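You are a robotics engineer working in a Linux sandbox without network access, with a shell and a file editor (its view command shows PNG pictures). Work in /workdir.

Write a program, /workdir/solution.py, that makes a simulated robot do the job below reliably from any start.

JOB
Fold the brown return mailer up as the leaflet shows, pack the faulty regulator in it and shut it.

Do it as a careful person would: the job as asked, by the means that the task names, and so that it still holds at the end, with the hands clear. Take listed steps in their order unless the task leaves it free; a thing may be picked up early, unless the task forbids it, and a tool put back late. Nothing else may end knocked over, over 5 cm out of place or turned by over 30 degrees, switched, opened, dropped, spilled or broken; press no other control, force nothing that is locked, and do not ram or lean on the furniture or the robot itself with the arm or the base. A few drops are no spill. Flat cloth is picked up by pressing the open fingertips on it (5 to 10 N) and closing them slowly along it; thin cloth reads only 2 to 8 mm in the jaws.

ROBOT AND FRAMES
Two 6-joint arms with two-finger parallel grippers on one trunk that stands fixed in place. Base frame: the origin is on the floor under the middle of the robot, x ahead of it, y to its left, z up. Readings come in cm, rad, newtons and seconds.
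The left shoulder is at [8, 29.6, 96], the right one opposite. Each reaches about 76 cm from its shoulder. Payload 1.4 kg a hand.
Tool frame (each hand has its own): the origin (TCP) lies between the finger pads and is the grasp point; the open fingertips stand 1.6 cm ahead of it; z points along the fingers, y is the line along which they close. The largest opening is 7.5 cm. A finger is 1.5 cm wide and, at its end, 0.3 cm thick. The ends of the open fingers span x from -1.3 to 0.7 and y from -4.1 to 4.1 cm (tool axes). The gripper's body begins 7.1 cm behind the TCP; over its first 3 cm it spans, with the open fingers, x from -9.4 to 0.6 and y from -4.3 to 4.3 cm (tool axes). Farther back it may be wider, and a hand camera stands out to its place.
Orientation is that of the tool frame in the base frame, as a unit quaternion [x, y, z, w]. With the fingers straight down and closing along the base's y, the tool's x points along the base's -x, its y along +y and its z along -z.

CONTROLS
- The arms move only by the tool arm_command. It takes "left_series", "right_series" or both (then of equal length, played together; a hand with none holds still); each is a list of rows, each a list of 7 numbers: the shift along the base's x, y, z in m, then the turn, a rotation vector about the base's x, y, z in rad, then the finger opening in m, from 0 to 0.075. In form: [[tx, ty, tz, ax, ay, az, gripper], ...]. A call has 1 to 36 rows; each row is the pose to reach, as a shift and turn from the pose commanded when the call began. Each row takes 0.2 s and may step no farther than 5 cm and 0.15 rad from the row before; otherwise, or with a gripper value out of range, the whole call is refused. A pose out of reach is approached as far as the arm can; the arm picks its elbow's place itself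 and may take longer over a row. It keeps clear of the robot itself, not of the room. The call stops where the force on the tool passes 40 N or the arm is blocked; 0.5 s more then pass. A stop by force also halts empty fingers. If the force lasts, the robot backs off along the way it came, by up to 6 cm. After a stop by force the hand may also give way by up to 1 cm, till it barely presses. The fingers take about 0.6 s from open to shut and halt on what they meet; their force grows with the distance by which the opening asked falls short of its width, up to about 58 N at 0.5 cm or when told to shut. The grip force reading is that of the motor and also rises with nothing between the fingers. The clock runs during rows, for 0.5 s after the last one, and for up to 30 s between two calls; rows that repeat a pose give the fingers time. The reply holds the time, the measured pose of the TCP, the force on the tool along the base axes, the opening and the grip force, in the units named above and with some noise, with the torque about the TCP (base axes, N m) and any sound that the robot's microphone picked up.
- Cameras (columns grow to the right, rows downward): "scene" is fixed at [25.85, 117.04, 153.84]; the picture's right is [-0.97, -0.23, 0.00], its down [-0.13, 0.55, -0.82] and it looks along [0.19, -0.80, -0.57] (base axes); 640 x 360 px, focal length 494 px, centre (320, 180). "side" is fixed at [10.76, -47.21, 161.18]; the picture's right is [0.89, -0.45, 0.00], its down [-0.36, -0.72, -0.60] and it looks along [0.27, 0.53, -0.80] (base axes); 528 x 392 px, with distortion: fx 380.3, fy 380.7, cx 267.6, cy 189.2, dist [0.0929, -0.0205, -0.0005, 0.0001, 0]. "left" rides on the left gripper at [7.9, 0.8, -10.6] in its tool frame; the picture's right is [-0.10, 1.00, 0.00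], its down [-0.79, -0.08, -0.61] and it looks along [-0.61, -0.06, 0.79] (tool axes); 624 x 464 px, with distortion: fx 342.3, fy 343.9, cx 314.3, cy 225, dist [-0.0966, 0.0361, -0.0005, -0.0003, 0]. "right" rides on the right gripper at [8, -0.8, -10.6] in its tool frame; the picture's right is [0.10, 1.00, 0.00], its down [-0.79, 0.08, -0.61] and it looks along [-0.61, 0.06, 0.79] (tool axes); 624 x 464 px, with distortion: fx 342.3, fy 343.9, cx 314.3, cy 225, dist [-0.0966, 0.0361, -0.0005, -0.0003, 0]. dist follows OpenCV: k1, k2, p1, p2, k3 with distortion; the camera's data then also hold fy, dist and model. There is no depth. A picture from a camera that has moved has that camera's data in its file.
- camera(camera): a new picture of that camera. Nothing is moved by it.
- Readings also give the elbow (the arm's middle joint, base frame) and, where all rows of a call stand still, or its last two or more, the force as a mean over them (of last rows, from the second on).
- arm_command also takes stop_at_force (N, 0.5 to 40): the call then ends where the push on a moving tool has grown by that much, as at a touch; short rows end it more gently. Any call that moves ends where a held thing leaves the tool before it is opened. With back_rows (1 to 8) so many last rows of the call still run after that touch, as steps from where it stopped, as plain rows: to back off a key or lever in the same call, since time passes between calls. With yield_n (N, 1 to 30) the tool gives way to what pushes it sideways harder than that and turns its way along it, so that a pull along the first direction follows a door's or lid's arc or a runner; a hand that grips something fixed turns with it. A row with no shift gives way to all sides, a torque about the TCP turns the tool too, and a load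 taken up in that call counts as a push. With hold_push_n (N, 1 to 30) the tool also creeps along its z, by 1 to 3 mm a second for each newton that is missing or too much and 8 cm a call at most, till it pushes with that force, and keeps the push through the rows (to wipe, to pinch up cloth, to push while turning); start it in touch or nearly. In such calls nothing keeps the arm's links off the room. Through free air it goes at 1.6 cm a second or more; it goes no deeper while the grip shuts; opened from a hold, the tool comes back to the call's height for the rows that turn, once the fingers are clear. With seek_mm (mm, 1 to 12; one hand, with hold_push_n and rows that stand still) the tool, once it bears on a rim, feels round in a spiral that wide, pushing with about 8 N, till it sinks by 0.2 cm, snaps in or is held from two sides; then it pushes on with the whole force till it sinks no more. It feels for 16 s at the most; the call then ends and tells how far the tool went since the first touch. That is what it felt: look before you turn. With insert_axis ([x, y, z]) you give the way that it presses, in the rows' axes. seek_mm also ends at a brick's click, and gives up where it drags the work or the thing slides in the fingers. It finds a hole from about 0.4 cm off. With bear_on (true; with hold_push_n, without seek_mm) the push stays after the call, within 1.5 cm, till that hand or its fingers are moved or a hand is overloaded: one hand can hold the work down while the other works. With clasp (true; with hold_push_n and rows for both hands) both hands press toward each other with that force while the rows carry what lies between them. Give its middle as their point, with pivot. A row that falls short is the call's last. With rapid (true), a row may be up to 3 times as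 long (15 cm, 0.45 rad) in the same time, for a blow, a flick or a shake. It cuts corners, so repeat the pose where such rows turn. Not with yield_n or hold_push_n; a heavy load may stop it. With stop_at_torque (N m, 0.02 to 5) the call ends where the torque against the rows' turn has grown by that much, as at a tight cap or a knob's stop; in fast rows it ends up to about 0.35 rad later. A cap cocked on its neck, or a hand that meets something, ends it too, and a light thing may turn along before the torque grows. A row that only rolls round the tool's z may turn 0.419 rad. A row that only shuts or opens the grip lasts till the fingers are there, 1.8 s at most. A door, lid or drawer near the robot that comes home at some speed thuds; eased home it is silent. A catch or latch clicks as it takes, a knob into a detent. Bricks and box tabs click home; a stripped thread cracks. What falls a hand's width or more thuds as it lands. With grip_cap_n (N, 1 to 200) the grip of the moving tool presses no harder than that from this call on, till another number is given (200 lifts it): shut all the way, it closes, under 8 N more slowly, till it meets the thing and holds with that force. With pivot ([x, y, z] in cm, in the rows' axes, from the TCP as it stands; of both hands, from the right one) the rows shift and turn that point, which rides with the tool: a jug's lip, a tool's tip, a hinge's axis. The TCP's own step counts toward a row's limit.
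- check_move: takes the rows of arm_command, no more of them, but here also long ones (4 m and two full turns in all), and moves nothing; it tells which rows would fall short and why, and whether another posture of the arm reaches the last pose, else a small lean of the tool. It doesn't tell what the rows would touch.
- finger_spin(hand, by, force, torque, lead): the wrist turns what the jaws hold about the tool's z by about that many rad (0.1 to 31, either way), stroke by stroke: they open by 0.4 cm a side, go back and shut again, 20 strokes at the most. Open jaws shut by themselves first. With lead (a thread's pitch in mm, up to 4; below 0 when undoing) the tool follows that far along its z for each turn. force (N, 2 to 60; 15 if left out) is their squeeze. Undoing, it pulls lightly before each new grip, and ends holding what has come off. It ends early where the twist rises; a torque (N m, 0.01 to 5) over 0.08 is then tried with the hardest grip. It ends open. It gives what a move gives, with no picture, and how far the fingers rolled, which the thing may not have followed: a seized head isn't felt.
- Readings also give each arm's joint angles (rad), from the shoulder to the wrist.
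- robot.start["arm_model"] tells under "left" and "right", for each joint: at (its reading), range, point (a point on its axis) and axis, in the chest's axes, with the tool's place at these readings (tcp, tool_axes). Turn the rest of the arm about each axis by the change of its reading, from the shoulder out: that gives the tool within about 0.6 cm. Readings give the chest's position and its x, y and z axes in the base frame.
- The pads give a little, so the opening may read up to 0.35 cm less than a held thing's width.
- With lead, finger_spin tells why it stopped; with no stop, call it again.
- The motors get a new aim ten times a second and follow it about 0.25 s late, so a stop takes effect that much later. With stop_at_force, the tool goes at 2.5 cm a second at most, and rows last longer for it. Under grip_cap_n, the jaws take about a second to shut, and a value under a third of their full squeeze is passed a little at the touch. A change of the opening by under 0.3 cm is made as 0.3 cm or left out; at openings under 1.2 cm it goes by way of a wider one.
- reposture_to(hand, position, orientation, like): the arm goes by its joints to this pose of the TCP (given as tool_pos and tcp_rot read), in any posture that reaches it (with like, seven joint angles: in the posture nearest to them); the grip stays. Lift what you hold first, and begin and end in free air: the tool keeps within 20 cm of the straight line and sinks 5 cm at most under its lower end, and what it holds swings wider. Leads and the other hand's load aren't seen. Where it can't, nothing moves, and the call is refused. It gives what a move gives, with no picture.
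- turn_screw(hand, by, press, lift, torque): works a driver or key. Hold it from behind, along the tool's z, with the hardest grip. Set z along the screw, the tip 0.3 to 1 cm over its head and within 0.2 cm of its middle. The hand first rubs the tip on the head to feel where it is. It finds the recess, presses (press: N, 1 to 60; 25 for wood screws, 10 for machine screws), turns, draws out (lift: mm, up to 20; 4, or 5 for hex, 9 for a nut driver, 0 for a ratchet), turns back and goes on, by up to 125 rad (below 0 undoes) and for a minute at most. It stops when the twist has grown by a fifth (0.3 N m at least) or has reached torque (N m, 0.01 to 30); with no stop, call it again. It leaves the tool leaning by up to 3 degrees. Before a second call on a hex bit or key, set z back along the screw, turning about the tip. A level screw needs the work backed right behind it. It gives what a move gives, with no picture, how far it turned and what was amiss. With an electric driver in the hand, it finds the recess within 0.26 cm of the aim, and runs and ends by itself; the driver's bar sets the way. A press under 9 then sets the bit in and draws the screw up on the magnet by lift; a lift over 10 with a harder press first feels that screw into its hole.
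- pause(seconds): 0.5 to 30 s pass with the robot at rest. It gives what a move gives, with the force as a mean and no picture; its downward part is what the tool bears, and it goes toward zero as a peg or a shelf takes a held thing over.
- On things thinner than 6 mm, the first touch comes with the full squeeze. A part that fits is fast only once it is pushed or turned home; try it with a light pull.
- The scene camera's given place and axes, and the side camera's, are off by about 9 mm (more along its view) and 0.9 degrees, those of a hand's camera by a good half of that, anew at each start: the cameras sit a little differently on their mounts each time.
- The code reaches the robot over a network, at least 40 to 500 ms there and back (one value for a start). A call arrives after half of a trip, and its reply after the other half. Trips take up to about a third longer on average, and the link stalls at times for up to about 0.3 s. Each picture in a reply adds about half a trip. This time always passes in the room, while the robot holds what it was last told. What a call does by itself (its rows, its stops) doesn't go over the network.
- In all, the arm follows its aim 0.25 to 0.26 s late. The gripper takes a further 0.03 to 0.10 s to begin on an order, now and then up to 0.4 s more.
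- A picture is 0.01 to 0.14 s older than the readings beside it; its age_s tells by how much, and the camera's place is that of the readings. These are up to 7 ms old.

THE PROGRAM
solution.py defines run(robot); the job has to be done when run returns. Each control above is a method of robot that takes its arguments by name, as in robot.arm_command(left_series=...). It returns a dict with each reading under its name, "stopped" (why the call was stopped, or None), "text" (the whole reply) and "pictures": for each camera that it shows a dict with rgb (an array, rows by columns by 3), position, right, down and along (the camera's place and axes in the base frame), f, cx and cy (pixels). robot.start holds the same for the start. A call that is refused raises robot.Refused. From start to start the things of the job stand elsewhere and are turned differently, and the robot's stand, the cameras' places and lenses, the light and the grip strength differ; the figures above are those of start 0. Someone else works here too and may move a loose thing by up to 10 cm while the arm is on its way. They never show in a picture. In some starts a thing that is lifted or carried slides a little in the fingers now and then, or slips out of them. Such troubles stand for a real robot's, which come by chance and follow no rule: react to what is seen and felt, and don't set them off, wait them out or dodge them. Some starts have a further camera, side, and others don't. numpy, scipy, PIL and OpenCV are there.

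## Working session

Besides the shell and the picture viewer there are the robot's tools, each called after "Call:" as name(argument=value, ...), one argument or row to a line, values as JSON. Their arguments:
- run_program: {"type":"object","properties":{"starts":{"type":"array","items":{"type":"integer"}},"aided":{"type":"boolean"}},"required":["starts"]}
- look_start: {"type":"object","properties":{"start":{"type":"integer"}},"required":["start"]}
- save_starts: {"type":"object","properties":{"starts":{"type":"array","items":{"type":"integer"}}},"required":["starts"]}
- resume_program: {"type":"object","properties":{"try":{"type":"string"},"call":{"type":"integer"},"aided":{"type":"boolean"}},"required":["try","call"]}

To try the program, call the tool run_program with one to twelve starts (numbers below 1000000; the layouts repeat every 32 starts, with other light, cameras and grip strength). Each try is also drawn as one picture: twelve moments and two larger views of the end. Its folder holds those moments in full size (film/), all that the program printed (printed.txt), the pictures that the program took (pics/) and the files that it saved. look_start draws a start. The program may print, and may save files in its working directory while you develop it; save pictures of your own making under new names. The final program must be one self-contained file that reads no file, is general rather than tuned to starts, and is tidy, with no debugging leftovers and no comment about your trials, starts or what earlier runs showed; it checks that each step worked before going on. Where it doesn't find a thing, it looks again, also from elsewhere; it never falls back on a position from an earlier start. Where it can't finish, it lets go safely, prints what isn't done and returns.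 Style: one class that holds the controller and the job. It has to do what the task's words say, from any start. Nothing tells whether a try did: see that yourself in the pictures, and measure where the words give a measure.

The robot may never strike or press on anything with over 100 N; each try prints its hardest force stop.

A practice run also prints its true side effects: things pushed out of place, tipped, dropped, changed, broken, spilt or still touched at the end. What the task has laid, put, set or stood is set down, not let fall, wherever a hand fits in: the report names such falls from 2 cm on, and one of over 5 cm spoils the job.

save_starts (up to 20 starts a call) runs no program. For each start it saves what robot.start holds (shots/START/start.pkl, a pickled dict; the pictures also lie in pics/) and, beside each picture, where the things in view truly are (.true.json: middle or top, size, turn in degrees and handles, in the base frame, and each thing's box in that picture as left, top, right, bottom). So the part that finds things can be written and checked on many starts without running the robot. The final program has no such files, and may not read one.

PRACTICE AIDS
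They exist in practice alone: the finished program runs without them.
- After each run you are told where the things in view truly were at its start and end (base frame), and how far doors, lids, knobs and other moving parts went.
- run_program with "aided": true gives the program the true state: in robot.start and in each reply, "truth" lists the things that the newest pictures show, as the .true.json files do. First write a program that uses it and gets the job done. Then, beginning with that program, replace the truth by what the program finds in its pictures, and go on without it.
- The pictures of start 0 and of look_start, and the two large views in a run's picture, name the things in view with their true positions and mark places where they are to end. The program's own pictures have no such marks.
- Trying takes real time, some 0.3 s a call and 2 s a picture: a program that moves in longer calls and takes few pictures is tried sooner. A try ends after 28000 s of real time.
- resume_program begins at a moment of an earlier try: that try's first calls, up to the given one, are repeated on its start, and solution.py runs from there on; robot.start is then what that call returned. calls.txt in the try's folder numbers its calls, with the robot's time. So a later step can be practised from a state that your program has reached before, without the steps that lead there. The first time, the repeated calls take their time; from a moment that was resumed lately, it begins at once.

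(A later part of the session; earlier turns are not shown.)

Call:
run_program(
  starts=[151,152,153,154,155,156],
  aided=false,
)

```text
start 151: the program ran to its end; ended at 1127 s after 398 calls; force stops 0; side effects: none; picture: runs/126_start151/film.png
truly, at the start (base frame, cm): brown return mailer middle [49.2, 24.4, 74.1], turned -77.0 degrees; faulty regulator middle [58.2, -8.5, 76.0], turned -45.0 degrees; brown return mailer inside top [49.6, 24.5, 74.3], turned -77.0 degrees; brown return mailer left front ear middle [38.7, 33.8, 74.1], turned to -0.0 degrees (shut 90.0, open 0.0); brown return mailer front wall middle [41.1, 22.6, 74.1], turned to 0.0 degrees (shut 90.0, open 0.0); brown return mailer left outer wall middle [46.5, 36.1, 74.1], turned to -0.0 degrees (shut 90.0, open 0.0); brown return mailer left wall top middle [45.8, 39.0, 74.1], turned to 0.0 degrees (shut 90.0, open 0.0); brown return mailer right front ear middle [43.8, 11.4, 74.1], turned to -0.0 degrees (shut 90.0, open 0.0); brown return mailer left inner wall middle [45.2, 41.9, 74.1], turned to 0.0 degrees (shut 90.0, open 0.0); brown return mailer right outer wall middle [51.8, 12.7, 74.1], turned to -0.0 degrees (shut 90.0, open 0.0); brown return mailer left back ear middle [54.6, 37.4, 74.1], turned to 0.0 degrees (shut 90.0, open 0.0); brown return mailer back wall middle [57.3, 26.3, 74.1], turned to -0.0 degrees (shut 90.0, open 0.0); brown return mailer right wall top middle [52.5, 9.8, 74.1], turned to 0.0 degrees (shut 90.0, open 0.0); brown return mailer right inner wall middle [53.2, 7.0, 74.1], turned to 0.0 degrees (shut 90.0, open 0.0); brown return mailer right back ear middle [59.7, 15.1, 74.1], turned to 0.0 degrees (shut 90.0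, open 0.0); brown return mailer left lid wing middle [63.1, 38.0, 74.1], turned to 0.0 degrees (shut 90.0, open 0.0)
truly, at the end (base frame, cm): brown return mailer middle [41.1, 10.9, 74.1], turned -87.0 degrees; faulty regulator middle [41.9, 11.5, 75.9], turned 71.0 degrees; brown return mailer inside top [41.5, 10.9, 74.3], turned -87.0 degrees; brown return mailer left wall top middle [40.6, 19.9, 79.4], turned to 92.4 degrees (shut 90.0, open 0.0); brown return mailer left front ear middle [37.4, 19.8, 76.7], turned to 89.5 degrees (shut 90.0, open 0.0); brown return mailer left outer wall middle [40.6, 20.3, 76.8], turned to 89.5 degrees (shut 90.0, open 0.0); brown return mailer left inner wall middle [40.6, 19.6, 76.8], turned to 86.8 degrees (shut 90.0, open 0.0); brown return mailer left lid wing middle [40.6, 19.0, 77.3], turned to 92.8 degrees (shut 90.0, open 0.0); brown return mailer left back ear middle [43.7, 20.1, 76.6], turned to 89.5 degrees (shut 90.0, open 0.0); brown return mailer lid middle [41.1, 10.9, 79.2], turned to 91.1 degrees (shut 90.0, open 0.0); brown return mailer front wall middle [35.4, 10.6, 76.8], turned to 89.1 degrees (shut 90.0, open 0.0); brown return mailer tuck flap middle [35.7, 10.7, 76.7], turned to 88.5 degrees (shut 90.0, open 0.0); brown return mailer back wall middle [46.6, 11.2, 76.8], turned to 91.3 degrees (shut 90.0, open 0.0)
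truly, parts that move: brown return mailer left front ear turns from 90 (shut) to 0 (open) degrees: -0 at the start, -0 to 166.7 on the way, 89.5 at the end; brown return mailer front wall turns from 90 (shut) to 0 (open) degrees: 0 at the start, 0 to 93 on the way, 89.1 at the end; brown return mailer left outer wall turns from 90 (shut) to 0 (open) degrees: -0 at the start, -0.1 to 90.5 on the way, 89.5 at the end; brown return mailer left wall top turns from 90 (shut) to 0 (open) degrees: 0 at the start, 0 to 98.4 on the way, 92.4 at the end; brown return mailer right front ear turns from 90 (shut) to 0 (open) degrees: -0 at the start, -0 to 153.4 on the way, 89.5 at the end; brown return mailer left inner wall turns from 90 (shut) to 0 (open) degrees: 0 at the start, 0 to 109.7 on the way, 86.8 at the end; brown return mailer right outer wall turns from 90 (shut) to 0 (open) degrees: -0 at the start, -0 to 90.5 on the way, 89.5 at the end; brown return mailer left back ear turns from 90 (shut) to 0 (open) degrees: 0 at the start, -54.7 to 149.4 on the way, 89.5 at the end
The regulator is packed and the mailer is shut.

start 152: the program ran to its end; ended at 986 s after 370 calls; force stops 0; side effects: none; picture: runs/126_start152/film.png
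truly, at the start (base frame, cm): brown return mailer middle [42.0, 11.0, 74.1], turned 20.0 degrees; faulty regulator middle [52.4, -23.4, 76.0], turned -29.0 degrees; brown return mailer inside top [41.8, 11.4, 74.3], turned 20.0 degrees; brown return mailer left back ear middle [28.4, 14.8, 74.1], turned to 0.0 degrees (shut 90.0, open 0.0); brown return mailer left lid wing middle [26.9, 23.2, 74.1], turned to 0.0 degrees (shut 90.0, open 0.0); brown return mailer left outer wall middle [30.7, 7.0, 74.1], turned to -0.0 degrees (shut 90.0, open 0.0); brown return mailer back wall middle [39.2, 18.8, 74.1], turned to -0.0 degrees (shut 90.0, open 0.0); brown return mailer left wall top middle [27.9, 6.0, 74.1], turned to -0.0 degrees (shut 90.0, open 0.0); brown return mailer lid middle [36.4, 26.5, 74.1], turned to -0.0 degrees (shut 90.0, open 0.0); brown return mailer left inner wall middle [25.1, 5.0, 74.1], turned to -0.0 degrees (shut 90.0, open 0.0); brown return mailer tuck flap middle [33.8, 33.8, 74.1], turned to -0.0 degrees (shut 90.0, open 0.0); brown return mailer left front ear middle [33.9, -0.5, 74.1], turned to -0.0 degrees (shut 90.0, open 0.0); brown return mailer front wall middle [44.8, 3.2, 74.1], turned to 0.0 degrees (shut 90.0, open 0.0); brown return mailer right lid wing middle [45.9, 30.0, 74.1], turned to 0.0 degrees (shut 90.0, open 0.0); brown return mailer right back ear middle [50.0, 22.6, 74.1], turned to 0.0 degrees (shut 90.0, open 0.0); brown return mailer right outer wall middle [53.3, 15.1, 74.1], turned to -0.0 degrees (shut 90.0, open 0.0)
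truly, at the end (base frame, cm): brown return mailer middle [41.4, 11.4, 74.1], turned -89.0 degrees; faulty regulator middle [42.0, 11.5, 75.9], turned 90.0 degrees; brown return mailer inside top [41.8, 11.4, 74.3], turned -89.0 degrees; brown return mailer left wall top middle [41.3, 20.4, 79.4], turned to 92.4 degrees (shut 90.0, open 0.0); brown return mailer left front ear middle [38.1, 20.3, 76.7], turned to 89.5 degrees (shut 90.0, open 0.0); brown return mailer left outer wall middle [41.3, 20.7, 76.8], turned to 89.5 degrees (shut 90.0, open 0.0); brown return mailer left inner wall middle [41.3, 20.0, 76.8], turned to 86.8 degrees (shut 90.0, open 0.0); brown return mailer left lid wing middle [41.3, 19.5, 77.3], turned to 92.9 degrees (shut 90.0, open 0.0); brown return mailer left back ear middle [44.4, 20.4, 76.6], turned to 89.5 degrees (shut 90.0, open 0.0); regulator tray middle [52.1, -23.3, 74.7], turned -29.0 degrees; brown return mailer front wall middle [35.7, 11.3, 76.8], turned to 89.1 degrees (shut 90.0, open 0.0); brown return mailer lid middle [41.5, 11.4, 79.2], turned to 91.1 degrees (shut 90.0, open 0.0); brown return mailer tuck flap middle [36.0, 11.3, 76.7], turned to 88.5 degrees (shut 90.0, open 0.0); brown return mailer back wall middle [47.0, 11.5, 76.8], turned to 91.3 degrees (shut 90.0, open 0.0)
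truly, parts that move: brown return mailer left back ear turns from 90 (shut) to 0 (open) degrees: 0 at the start, -47.2 to 148.5 on the way, 89.5 at the end; brown return mailer left lid wing turns from 90 (shut) to 0 (open) degrees: 0 at the start, 0 to 156.1 on the way, 92.9 at the end; brown return mailer left outer wall turns from 90 (shut) to 0 (open) degrees: -0 at the start, -0 to 90.5 on the way, 89.5 at the end; brown return mailer back wall turns from 90 (shut) to 0 (open) degrees: -0 at the start, -0 to 151.3 on the way, 91.3 at the end; brown return mailer left wall top turns from 90 (shut) to 0 (open) degrees: -0 at the start, -0 to 99 on the way, 92.4 at the end; brown return mailer lid turns from 90 (shut) to 0 (open) degrees: -0 at the start, -9.8 to 91.1 on the way, 91.1 at the end; brown return mailer left inner wall turns from 90 (shut) to 0 (open) degrees: -0 at the start, -0 to 110.5 on the way, 86.8 at the end; brown return mailer tuck flap turns from 90 (shut) to 0 (open) degrees: -0 at the start, -0 to 119 on the way, 88.5 at the end
The regulator is packed and the mailer is shut.

start 153: the program ran to its end; ended at 1091 s after 397 calls; force stops 0; side effects: none; picture: runs/126_start153/film.png
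truly, at the start (base frame, cm): brown return mailer middle [48.5, 21.3, 74.1], turned -103.0 degrees; faulty regulator middle [56.1, -15.0, 76.0], turned 99.0 degrees; brown return mailer inside top [48.9, 21.2, 74.3], turned -103.0 degrees; brown return mailer front wall middle [40.5, 23.2, 74.1], turned to 0.0 degrees (shut 90.0, open 0.0); brown return mailer right front ear middle [37.9, 12.0, 74.1], turned to -0.0 degrees (shut 90.0, open 0.0); brown return mailer left front ear middle [43.2, 34.4, 74.1], turned to -0.0 degrees (shut 90.0, open 0.0); brown return mailer right outer wall middle [45.8, 9.7, 74.1], turned to -0.0 degrees (shut 90.0, open 0.0); brown return mailer right wall top middle [45.1, 6.7, 74.1], turned to 0.0 degrees (shut 90.0, open 0.0); brown return mailer right inner wall middle [44.4, 3.9, 74.1], turned to 0.0 degrees (shut 90.0, open 0.0); brown return mailer left outer wall middle [51.3, 33.0, 74.1], turned to -0.0 degrees (shut 90.0, open 0.0); brown return mailer back wall middle [56.6, 19.4, 74.1], turned to -0.0 degrees (shut 90.0, open 0.0); brown return mailer left wall top middle [51.9, 35.9, 74.1], turned to 0.0 degrees (shut 90.0, open 0.0); brown return mailer right back ear middle [53.8, 8.3, 74.1], turned to 0.0 degrees (shut 90.0, open 0.0); brown return mailer left inner wall middle [52.6, 38.8, 74.1], turned to 0.0 degrees (shut 90.0, open 0.0); brown return mailer left back ear middle [59.1, 30.6, 74.1], turned to 0.0 degrees (shut 90.0, open 0.0); brown return mailer lid middle [64.5, 17.6, 74.1], turned to -0.0 degrees (shut 90.0, open 0.0)
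truly, at the end (base frame, cm): brown return mailer middle [42.5, 10.3, 74.1], turned -88.0 degrees; faulty regulator middle [42.9, 10.4, 75.9], turned 93.0 degrees; brown return mailer inside top [42.9, 10.3, 74.3], turned -88.0 degrees; brown return mailer left wall top middle [42.2, 19.3, 79.4], turned to 92.6 degrees (shut 90.0, open 0.0); brown return mailer left front ear middle [39.0, 19.2, 76.7], turned to 89.5 degrees (shut 90.0, open 0.0); brown return mailer left outer wall middle [42.2, 19.7, 76.8], turned to 89.5 degrees (shut 90.0, open 0.0); brown return mailer left inner wall middle [42.2, 18.9, 76.8], turned to 86.6 degrees (shut 90.0, open 0.0); brown return mailer left lid wing middle [42.3, 18.4, 77.3], turned to 93.0 degrees (shut 90.0, open 0.0); brown return mailer left back ear middle [45.3, 19.4, 76.6], turned to 89.5 degrees (shut 90.0, open 0.0); brown return mailer front wall middle [36.9, 10.1, 76.8], turned to 89.1 degrees (shut 90.0, open 0.0); brown return mailer tuck flap middle [37.2, 10.1, 76.7], turned to 88.5 degrees (shut 90.0, open 0.0); brown return mailer lid middle [42.6, 10.3, 79.2], turned to 91.0 degrees (shut 90.0, open 0.0); regulator tray middle [56.2, -15.4, 74.7], turned 99.0 degrees; brown return mailer back wall middle [48.1, 10.5, 76.8], turned to 91.4 degrees (shut 90.0, open 0.0)
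truly, parts that move: brown return mailer front wall turns from 90 (shut) to 0 (open) degrees: 0 at the start, 0 to 91.4 on the way, 89.1 at the end; brown return mailer right front ear turns from 90 (shut) to 0 (open) degrees: -0 at the start, -0 to 158.1 on the way, 89.5 at the end; brown return mailer left front ear turns from 90 (shut) to 0 (open) degrees: -0 at the start, -0 to 160.8 on the way, 89.5 at the end; brown return mailer right outer wall turns from 90 (shut) to 0 (open) degrees: -0 at the start, -0 to 90.5 on the way, 89.5 at the end; brown return mailer right wall top turns from 90 (shut) to 0 (open) degrees: 0 at the start, -0.1 to 98.4 on the way, 91.7 at the end; brown return mailer right inner wall turns from 90 (shut) to 0 (open) degrees: 0 at the start, 0 to 110.3 on the way, 87.6 at the end; brown return mailer left outer wall turns from 90 (shut) to 0 (open) degrees: -0 at the start, -0.1 to 90.5 on the way, 89.5 at the end; brown return mailer back wall turns from 90 (shut) to 0 (open) degrees: -0 at the start, -0.1 to 152.5 on the way, 91.4 at the end
The regulator is packed and the mailer is shut.

start 154: the program ran to its end; ended at 1073 s after 408 calls; force stops 0; side effects: none; picture: runs/126_start154/film.png
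truly, at the start (base frame, cm): brown return mailer middle [46.7, 18.0, 74.1], turned -68.0 degrees; faulty regulator middle [52.5, -20.9, 76.0], turned 174.0 degrees; brown return mailer inside top [47.1, 18.1, 74.3], turned -68.0 degrees; brown return mailer left front ear middle [34.9, 25.6, 74.1], turned to -0.0 degrees (shut 90.0, open 0.0); brown return mailer left outer wall middle [42.3, 29.1, 74.1], turned to -0.0 degrees (shut 90.0, open 0.0); brown return mailer left wall top middle [41.2, 31.9, 74.1], turned to 0.0 degrees (shut 90.0, open 0.0); brown return mailer left inner wall middle [40.1, 34.6, 74.1], turned to 0.0 degrees (shut 90.0, open 0.0); brown return mailer front wall middle [39.0, 14.9, 74.1], turned to 0.0 degrees (shut 90.0, open 0.0); brown return mailer left back ear middle [50.1, 31.6, 74.1], turned to 0.0 degrees (shut 90.0, open 0.0); brown return mailer back wall middle [54.4, 21.0, 74.1], turned to -0.0 degrees (shut 90.0, open 0.0); brown return mailer right front ear middle [43.3, 4.3, 74.1], turned to -0.0 degrees (shut 90.0, open 0.0); brown return mailer left lid wing middle [58.4, 33.5, 74.1], turned to 0.0 degrees (shut 90.0, open 0.0); brown return mailer right outer wall middle [51.1, 6.8, 74.1], turned to -0.0 degrees (shut 90.0, open 0.0); brown return mailer lid middle [62.0, 24.0, 74.1], turned to -0.0 degrees (shut 90.0, open 0.0); brown return mailer right wall top middle [52.2, 4.0, 74.1], turned to 0.0 degrees (shut 90.0, open 0.0); brown return mailer right back ear middle [58.5, 10.3, 74.1], turned to 0.0 degrees (shut 90.0, open 0.0)
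truly, at the end (base frame, cm): brown return mailer middle [39.5, 10.0, 74.1], turned -91.0 degrees; faulty regulator middle [39.9, 9.3, 75.9], turned -92.0 degrees; brown return mailer inside top [39.9, 9.9, 74.3], turned -91.0 degrees; brown return mailer left wall top middle [39.7, 19.0, 79.4], turned to 92.2 degrees (shut 90.0, open 0.0); brown return mailer left front ear middle [36.5, 19.0, 76.7], turned to 89.5 degrees (shut 90.0, open 0.0); brown return mailer left outer wall middle [39.7, 19.3, 76.8], turned to 89.5 degrees (shut 90.0, open 0.0); brown return mailer left inner wall middle [39.7, 18.6, 76.8], turned to 87.1 degrees (shut 90.0, open 0.0); brown return mailer left lid wing middle [39.7, 18.0, 77.3], turned to 93.1 degrees (shut 90.0, open 0.0); brown return mailer left back ear middle [42.8, 18.9, 76.6], turned to 89.5 degrees (shut 90.0, open 0.0); regulator tray middle [52.9, -21.0, 74.7], turned 174.0 degrees; brown return mailer front wall middle [33.8, 10.1, 76.8], turned to 89.1 degrees (shut 90.0, open 0.0); brown return mailer lid middle [39.6, 10.0, 79.2], turned to 91.0 degrees (shut 90.0, open 0.0); brown return mailer tuck flap middle [34.1, 10.1, 76.7], turned to 88.5 degrees (shut 90.0, open 0.0)
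truly, parts that move: brown return mailer left front ear turns from 90 (shut) to 0 (open) degrees: -0 at the start, -0 to 166.2 on the way, 89.5 at the end; brown return mailer left outer wall turns from 90 (shut) to 0 (open) degrees: -0 at the start, -0 to 90.5 on the way, 89.5 at the end; brown return mailer left wall top turns from 90 (shut) to 0 (open) degrees: 0 at the start, 0 to 98.1 on the way, 92.2 at the end; brown return mailer left inner wall turns from 90 (shut) to 0 (open) degrees: 0 at the start, 0 to 111.2 on the way, 87.1 at the end; brown return mailer front wall turns from 90 (shut) to 0 (open) degrees: 0 at the start, 0 to 91.9 on the way, 89.1 at the end; brown return mailer left back ear turns from 90 (shut) to 0 (open) degrees: 0 at the start, -57.4 to 146.1 on the way, 89.5 at the end; brown return mailer back wall turns from 90 (shut) to 0 (open) degrees: -0 at the start, -0.1 to 154.2 on the way, 91.4 at the end; brown return mailer right front ear turns from 90 (shut) to 0 (open) degrees: -0 at the start, -0 to 157.8 on the way, 89.5 at the end
The regulator is packed and the mailer is shut.

start 155: the program ran to its end; ended at 1066 s after 409 calls; force stops 0; side effects: none; picture: runs/126_start155/film.png
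truly, at the start (base frame, cm): brown return mailer middle [46.3, 26.2, 74.1], turned -112.0 degrees; faulty regulator middle [52.9, -12.2, 76.0], turned -161.0 degrees; brown return mailer inside top [46.6, 26.0, 74.3], turned -112.0 degrees; brown return mailer front wall middle [38.6, 29.2, 74.1], turned to 0.0 degrees (shut 90.0, open 0.0); brown return mailer right front ear middle [34.5, 18.5, 74.1], turned to -0.0 degrees (shut 90.0, open 0.0); brown return mailer right outer wall middle [41.9, 15.0, 74.1], turned to -0.0 degrees (shut 90.0, open 0.0); brown return mailer left front ear middle [42.9, 39.9, 74.1], turned to -0.0 degrees (shut 90.0, open 0.0); brown return mailer right wall top middle [40.8, 12.3, 74.1], turned to 0.0 degrees (shut 90.0, open 0.0); brown return mailer right inner wall middle [39.7, 9.5, 74.1], turned to 0.0 degrees (shut 90.0, open 0.0); brown return mailer left outer wall middle [50.7, 37.3, 74.1], turned to -0.0 degrees (shut 90.0, open 0.0); brown return mailer back wall middle [54.0, 23.1, 74.1], turned to -0.0 degrees (shut 90.0, open 0.0); brown return mailer right back ear middle [49.6, 12.5, 74.1], turned to 0.0 degrees (shut 90.0, open 0.0); brown return mailer left wall top middle [51.8, 40.1, 74.1], turned to 0.0 degrees (shut 90.0, open 0.0); brown return mailer left inner wall middle [52.9, 42.8, 74.1], turned to 0.0 degrees (shut 90.0, open 0.0); brown return mailer left back ear middle [58.1, 33.8, 74.1], turned to 0.0 degrees (shut 90.0, open 0.0); brown return mailer lid middle [61.6, 20.1, 74.1], turned to -0.0 degrees (shut 90.0, open 0.0)
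truly, at the end (base frame, cm): brown return mailer middle [40.0, 11.4, 74.1], turned -87.0 degrees; faulty regulator middle [40.1, 10.6, 75.9], turned -87.0 degrees; brown return mailer inside top [40.4, 11.4, 74.3], turned -87.0 degrees; brown return mailer left wall top middle [39.5, 20.4, 79.4], turned to 92.1 degrees (shut 90.0, open 0.0); brown return mailer left front ear middle [36.3, 20.2, 76.7], turned to 89.5 degrees (shut 90.0, open 0.0); brown return mailer left outer wall middle [39.5, 20.7, 76.8], turned to 89.5 degrees (shut 90.0, open 0.0); brown return mailer left inner wall middle [39.5, 20.0, 76.8], turned to 87.1 degrees (shut 90.0, open 0.0); brown return mailer left lid wing middle [39.5, 19.5, 77.3], turned to 92.7 degrees (shut 90.0, open 0.0); brown return mailer left back ear middle [42.6, 20.5, 76.6], turned to 89.5 degrees (shut 90.0, open 0.0); brown return mailer lid middle [40.0, 11.4, 79.2], turned to 91.0 degrees (shut 90.0, open 0.0); brown return mailer front wall middle [34.3, 11.0, 76.8], turned to 89.0 degrees (shut 90.0, open 0.0); brown return mailer tuck flap middle [34.6, 11.1, 76.7], turned to 88.5 degrees (shut 90.0, open 0.0); regulator tray middle [53.3, -12.1, 74.7], turned -161.0 degrees; brown return mailer back wall middle [45.6, 11.7, 76.8], turned to 91.4 degrees (shut 90.0, open 0.0)
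truly, parts that move: brown return mailer front wall turns from 90 (shut) to 0 (open) degrees: 0 at the start, 0 to 93.1 on the way, 89 at the end; brown return mailer right front ear turns from 90 (shut) to 0 (open) degrees: -0 at the start, -0 to 159.2 on the way, 89.5 at the end; brown return mailer right outer wall turns from 90 (shut) to 0 (open) degrees: -0 at the start, -0 to 90.5 on the way, 89.5 at the end; brown return mailer left front ear turns from 90 (shut) to 0 (open) degrees: -0 at the start, -0 to 167.6 on the way, 89.5 at the end; brown return mailer right wall top turns from 90 (shut) to 0 (open) degrees: 0 at the start, -0.2 to 98.3 on the way, 92.3 at the end; brown return mailer right inner wall turns from 90 (shut) to 0 (open) degrees: 0 at the start, 0 to 109.1 on the way, 86.9 at the end; brown return mailer left outer wall turns from 90 (shut) to 0 (open) degrees: -0 at the start, -0 to 90.5 on the way, 89.5 at the end; brown return mailer back wall turns from 90 (shut) to 0 (open) degrees: -0 at the start, -0 to 151.4 on the way, 91.4 at the end
The regulator is packed and the mailer is shut.

start 156: the program ran to its end; ended at 1066 s after 396 calls; force stops 0; side effects: none; picture: runs/126_start156/film.png
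truly, at the start (base frame, cm): brown return mailer middle [39.4, 5.6, 74.1], turned -80.0 degrees; faulty regulator middle [51.8, -25.6, 76.0], turned 40.0 degrees; brown return mailer inside top [39.7, 5.7, 74.3], turned -80.0 degrees; brown return mailer front wall middle [31.2, 4.2, 74.1], turned to 0.0 degrees (shut 90.0, open 0.0); brown return mailer left front ear middle [29.4, 15.5, 74.1], turned to -0.0 degrees (shut 90.0, open 0.0); brown return mailer left outer wall middle [37.3, 17.4, 74.1], turned to -0.0 degrees (shut 90.0, open 0.0); brown return mailer left wall top middle [36.8, 20.4, 74.1], turned to 0.0 degrees (shut 90.0, open 0.0); brown return mailer left inner wall middle [36.3, 23.2, 74.1], turned to 0.0 degrees (shut 90.0, open 0.0); brown return mailer back wall middle [47.5, 7.0, 74.1], turned to -0.0 degrees (shut 90.0, open 0.0); brown return mailer left back ear middle [45.5, 18.3, 74.1], turned to 0.0 degrees (shut 90.0, open 0.0); brown return mailer right front ear middle [33.2, -7.1, 74.1], turned to -0.0 degrees (shut 90.0, open 0.0); brown return mailer right outer wall middle [41.4, -6.2, 74.1], turned to -0.0 degrees (shut 90.0, open 0.0); brown return mailer right wall top middle [41.9, -9.2, 74.1], turned to 0.0 degrees (shut 90.0, open 0.0); brown return mailer right back ear middle [49.3, -4.3, 74.1], turned to 0.0 degrees (shut 90.0, open 0.0); brown return mailer left lid wing middle [54.0, 18.4, 74.1], turned to 0.0 degrees (shut 90.0, open 0.0); brown return mailer lid middle [55.6, 8.4, 74.1], turned to -0.0 degrees (shut 90.0, open 0.0)
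truly, at the end (base frame, cm): brown return mailer middle [40.6, 12.2, 74.1], turned -86.0 degrees; faulty regulator middle [40.8, 12.4, 75.9], turned 95.0 degrees; brown return mailer inside top [41.0, 12.2, 74.3], turned -86.0 degrees; brown return mailer left wall top middle [40.0, 21.2, 79.4], turned to 91.2 degrees (shut 90.0, open 0.0); regulator tray middle [51.5, -25.9, 74.7], turned 40.0 degrees; brown return mailer left front ear middle [36.8, 21.0, 76.7], turned to 89.5 degrees (shut 90.0, open 0.0); brown return mailer left outer wall middle [40.0, 21.5, 76.8], turned to 89.5 degrees (shut 90.0, open 0.0); brown return mailer left inner wall middle [40.1, 20.8, 76.8], turned to 88.0 degrees (shut 90.0, open 0.0); brown return mailer left lid wing middle [40.1, 20.3, 77.3], turned to 92.9 degrees (shut 90.0, open 0.0); brown return mailer left back ear middle [43.1, 21.4, 76.6], turned to 89.5 degrees (shut 90.0, open 0.0); brown return mailer lid middle [40.7, 12.2, 79.2], turned to 91.0 degrees (shut 90.0, open 0.0); brown return mailer front wall middle [35.0, 11.8, 76.8], turned to 89.1 degrees (shut 90.0, open 0.0); brown return mailer tuck flap middle [35.3, 11.8, 76.7], turned to 88.5 degrees (shut 90.0, open 0.0); brown return mailer back wall middle [46.2, 12.6, 76.8], turned to 91.4 degrees (shut 90.0, open 0.0)
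truly, parts that move: brown return mailer front wall turns from 90 (shut) to 0 (open) degrees: 0 at the start, 0 to 91.1 on the way, 89.1 at the end; brown return mailer left front ear turns from 90 (shut) to 0 (open) degrees: -0 at the start, -0 to 165.2 on the way, 89.5 at the end; brown return mailer left outer wall turns from 90 (shut) to 0 (open) degrees: -0 at the start, -0 to 90.5 on the way, 89.5 at the end; brown return mailer left wall top turns from 90 (shut) to 0 (open) degrees: 0 at the start, -0.2 to 98.6 on the way, 91.2 at the end; brown return mailer left inner wall turns from 90 (shut) to 0 (open) degrees: 0 at the start, 0 to 111 on the way, 88 at the end; brown return mailer back wall turns from 90 (shut) to 0 (open) degrees: -0 at the start, -0 to 150.5 on the way, 91.4 at the end; brown return mailer left back ear turns from 90 (shut) to 0 (open) degrees: 0 at the start, -43.9 to 147.4 on the way, 89.5 at the end; brown return mailer right front ear turns from 90 (shut) to 0 (open) degrees: -0 at the start, -0 to 153.1 on the way, 89.5 at the end
The regulator is packed and the mailer is shut.
```

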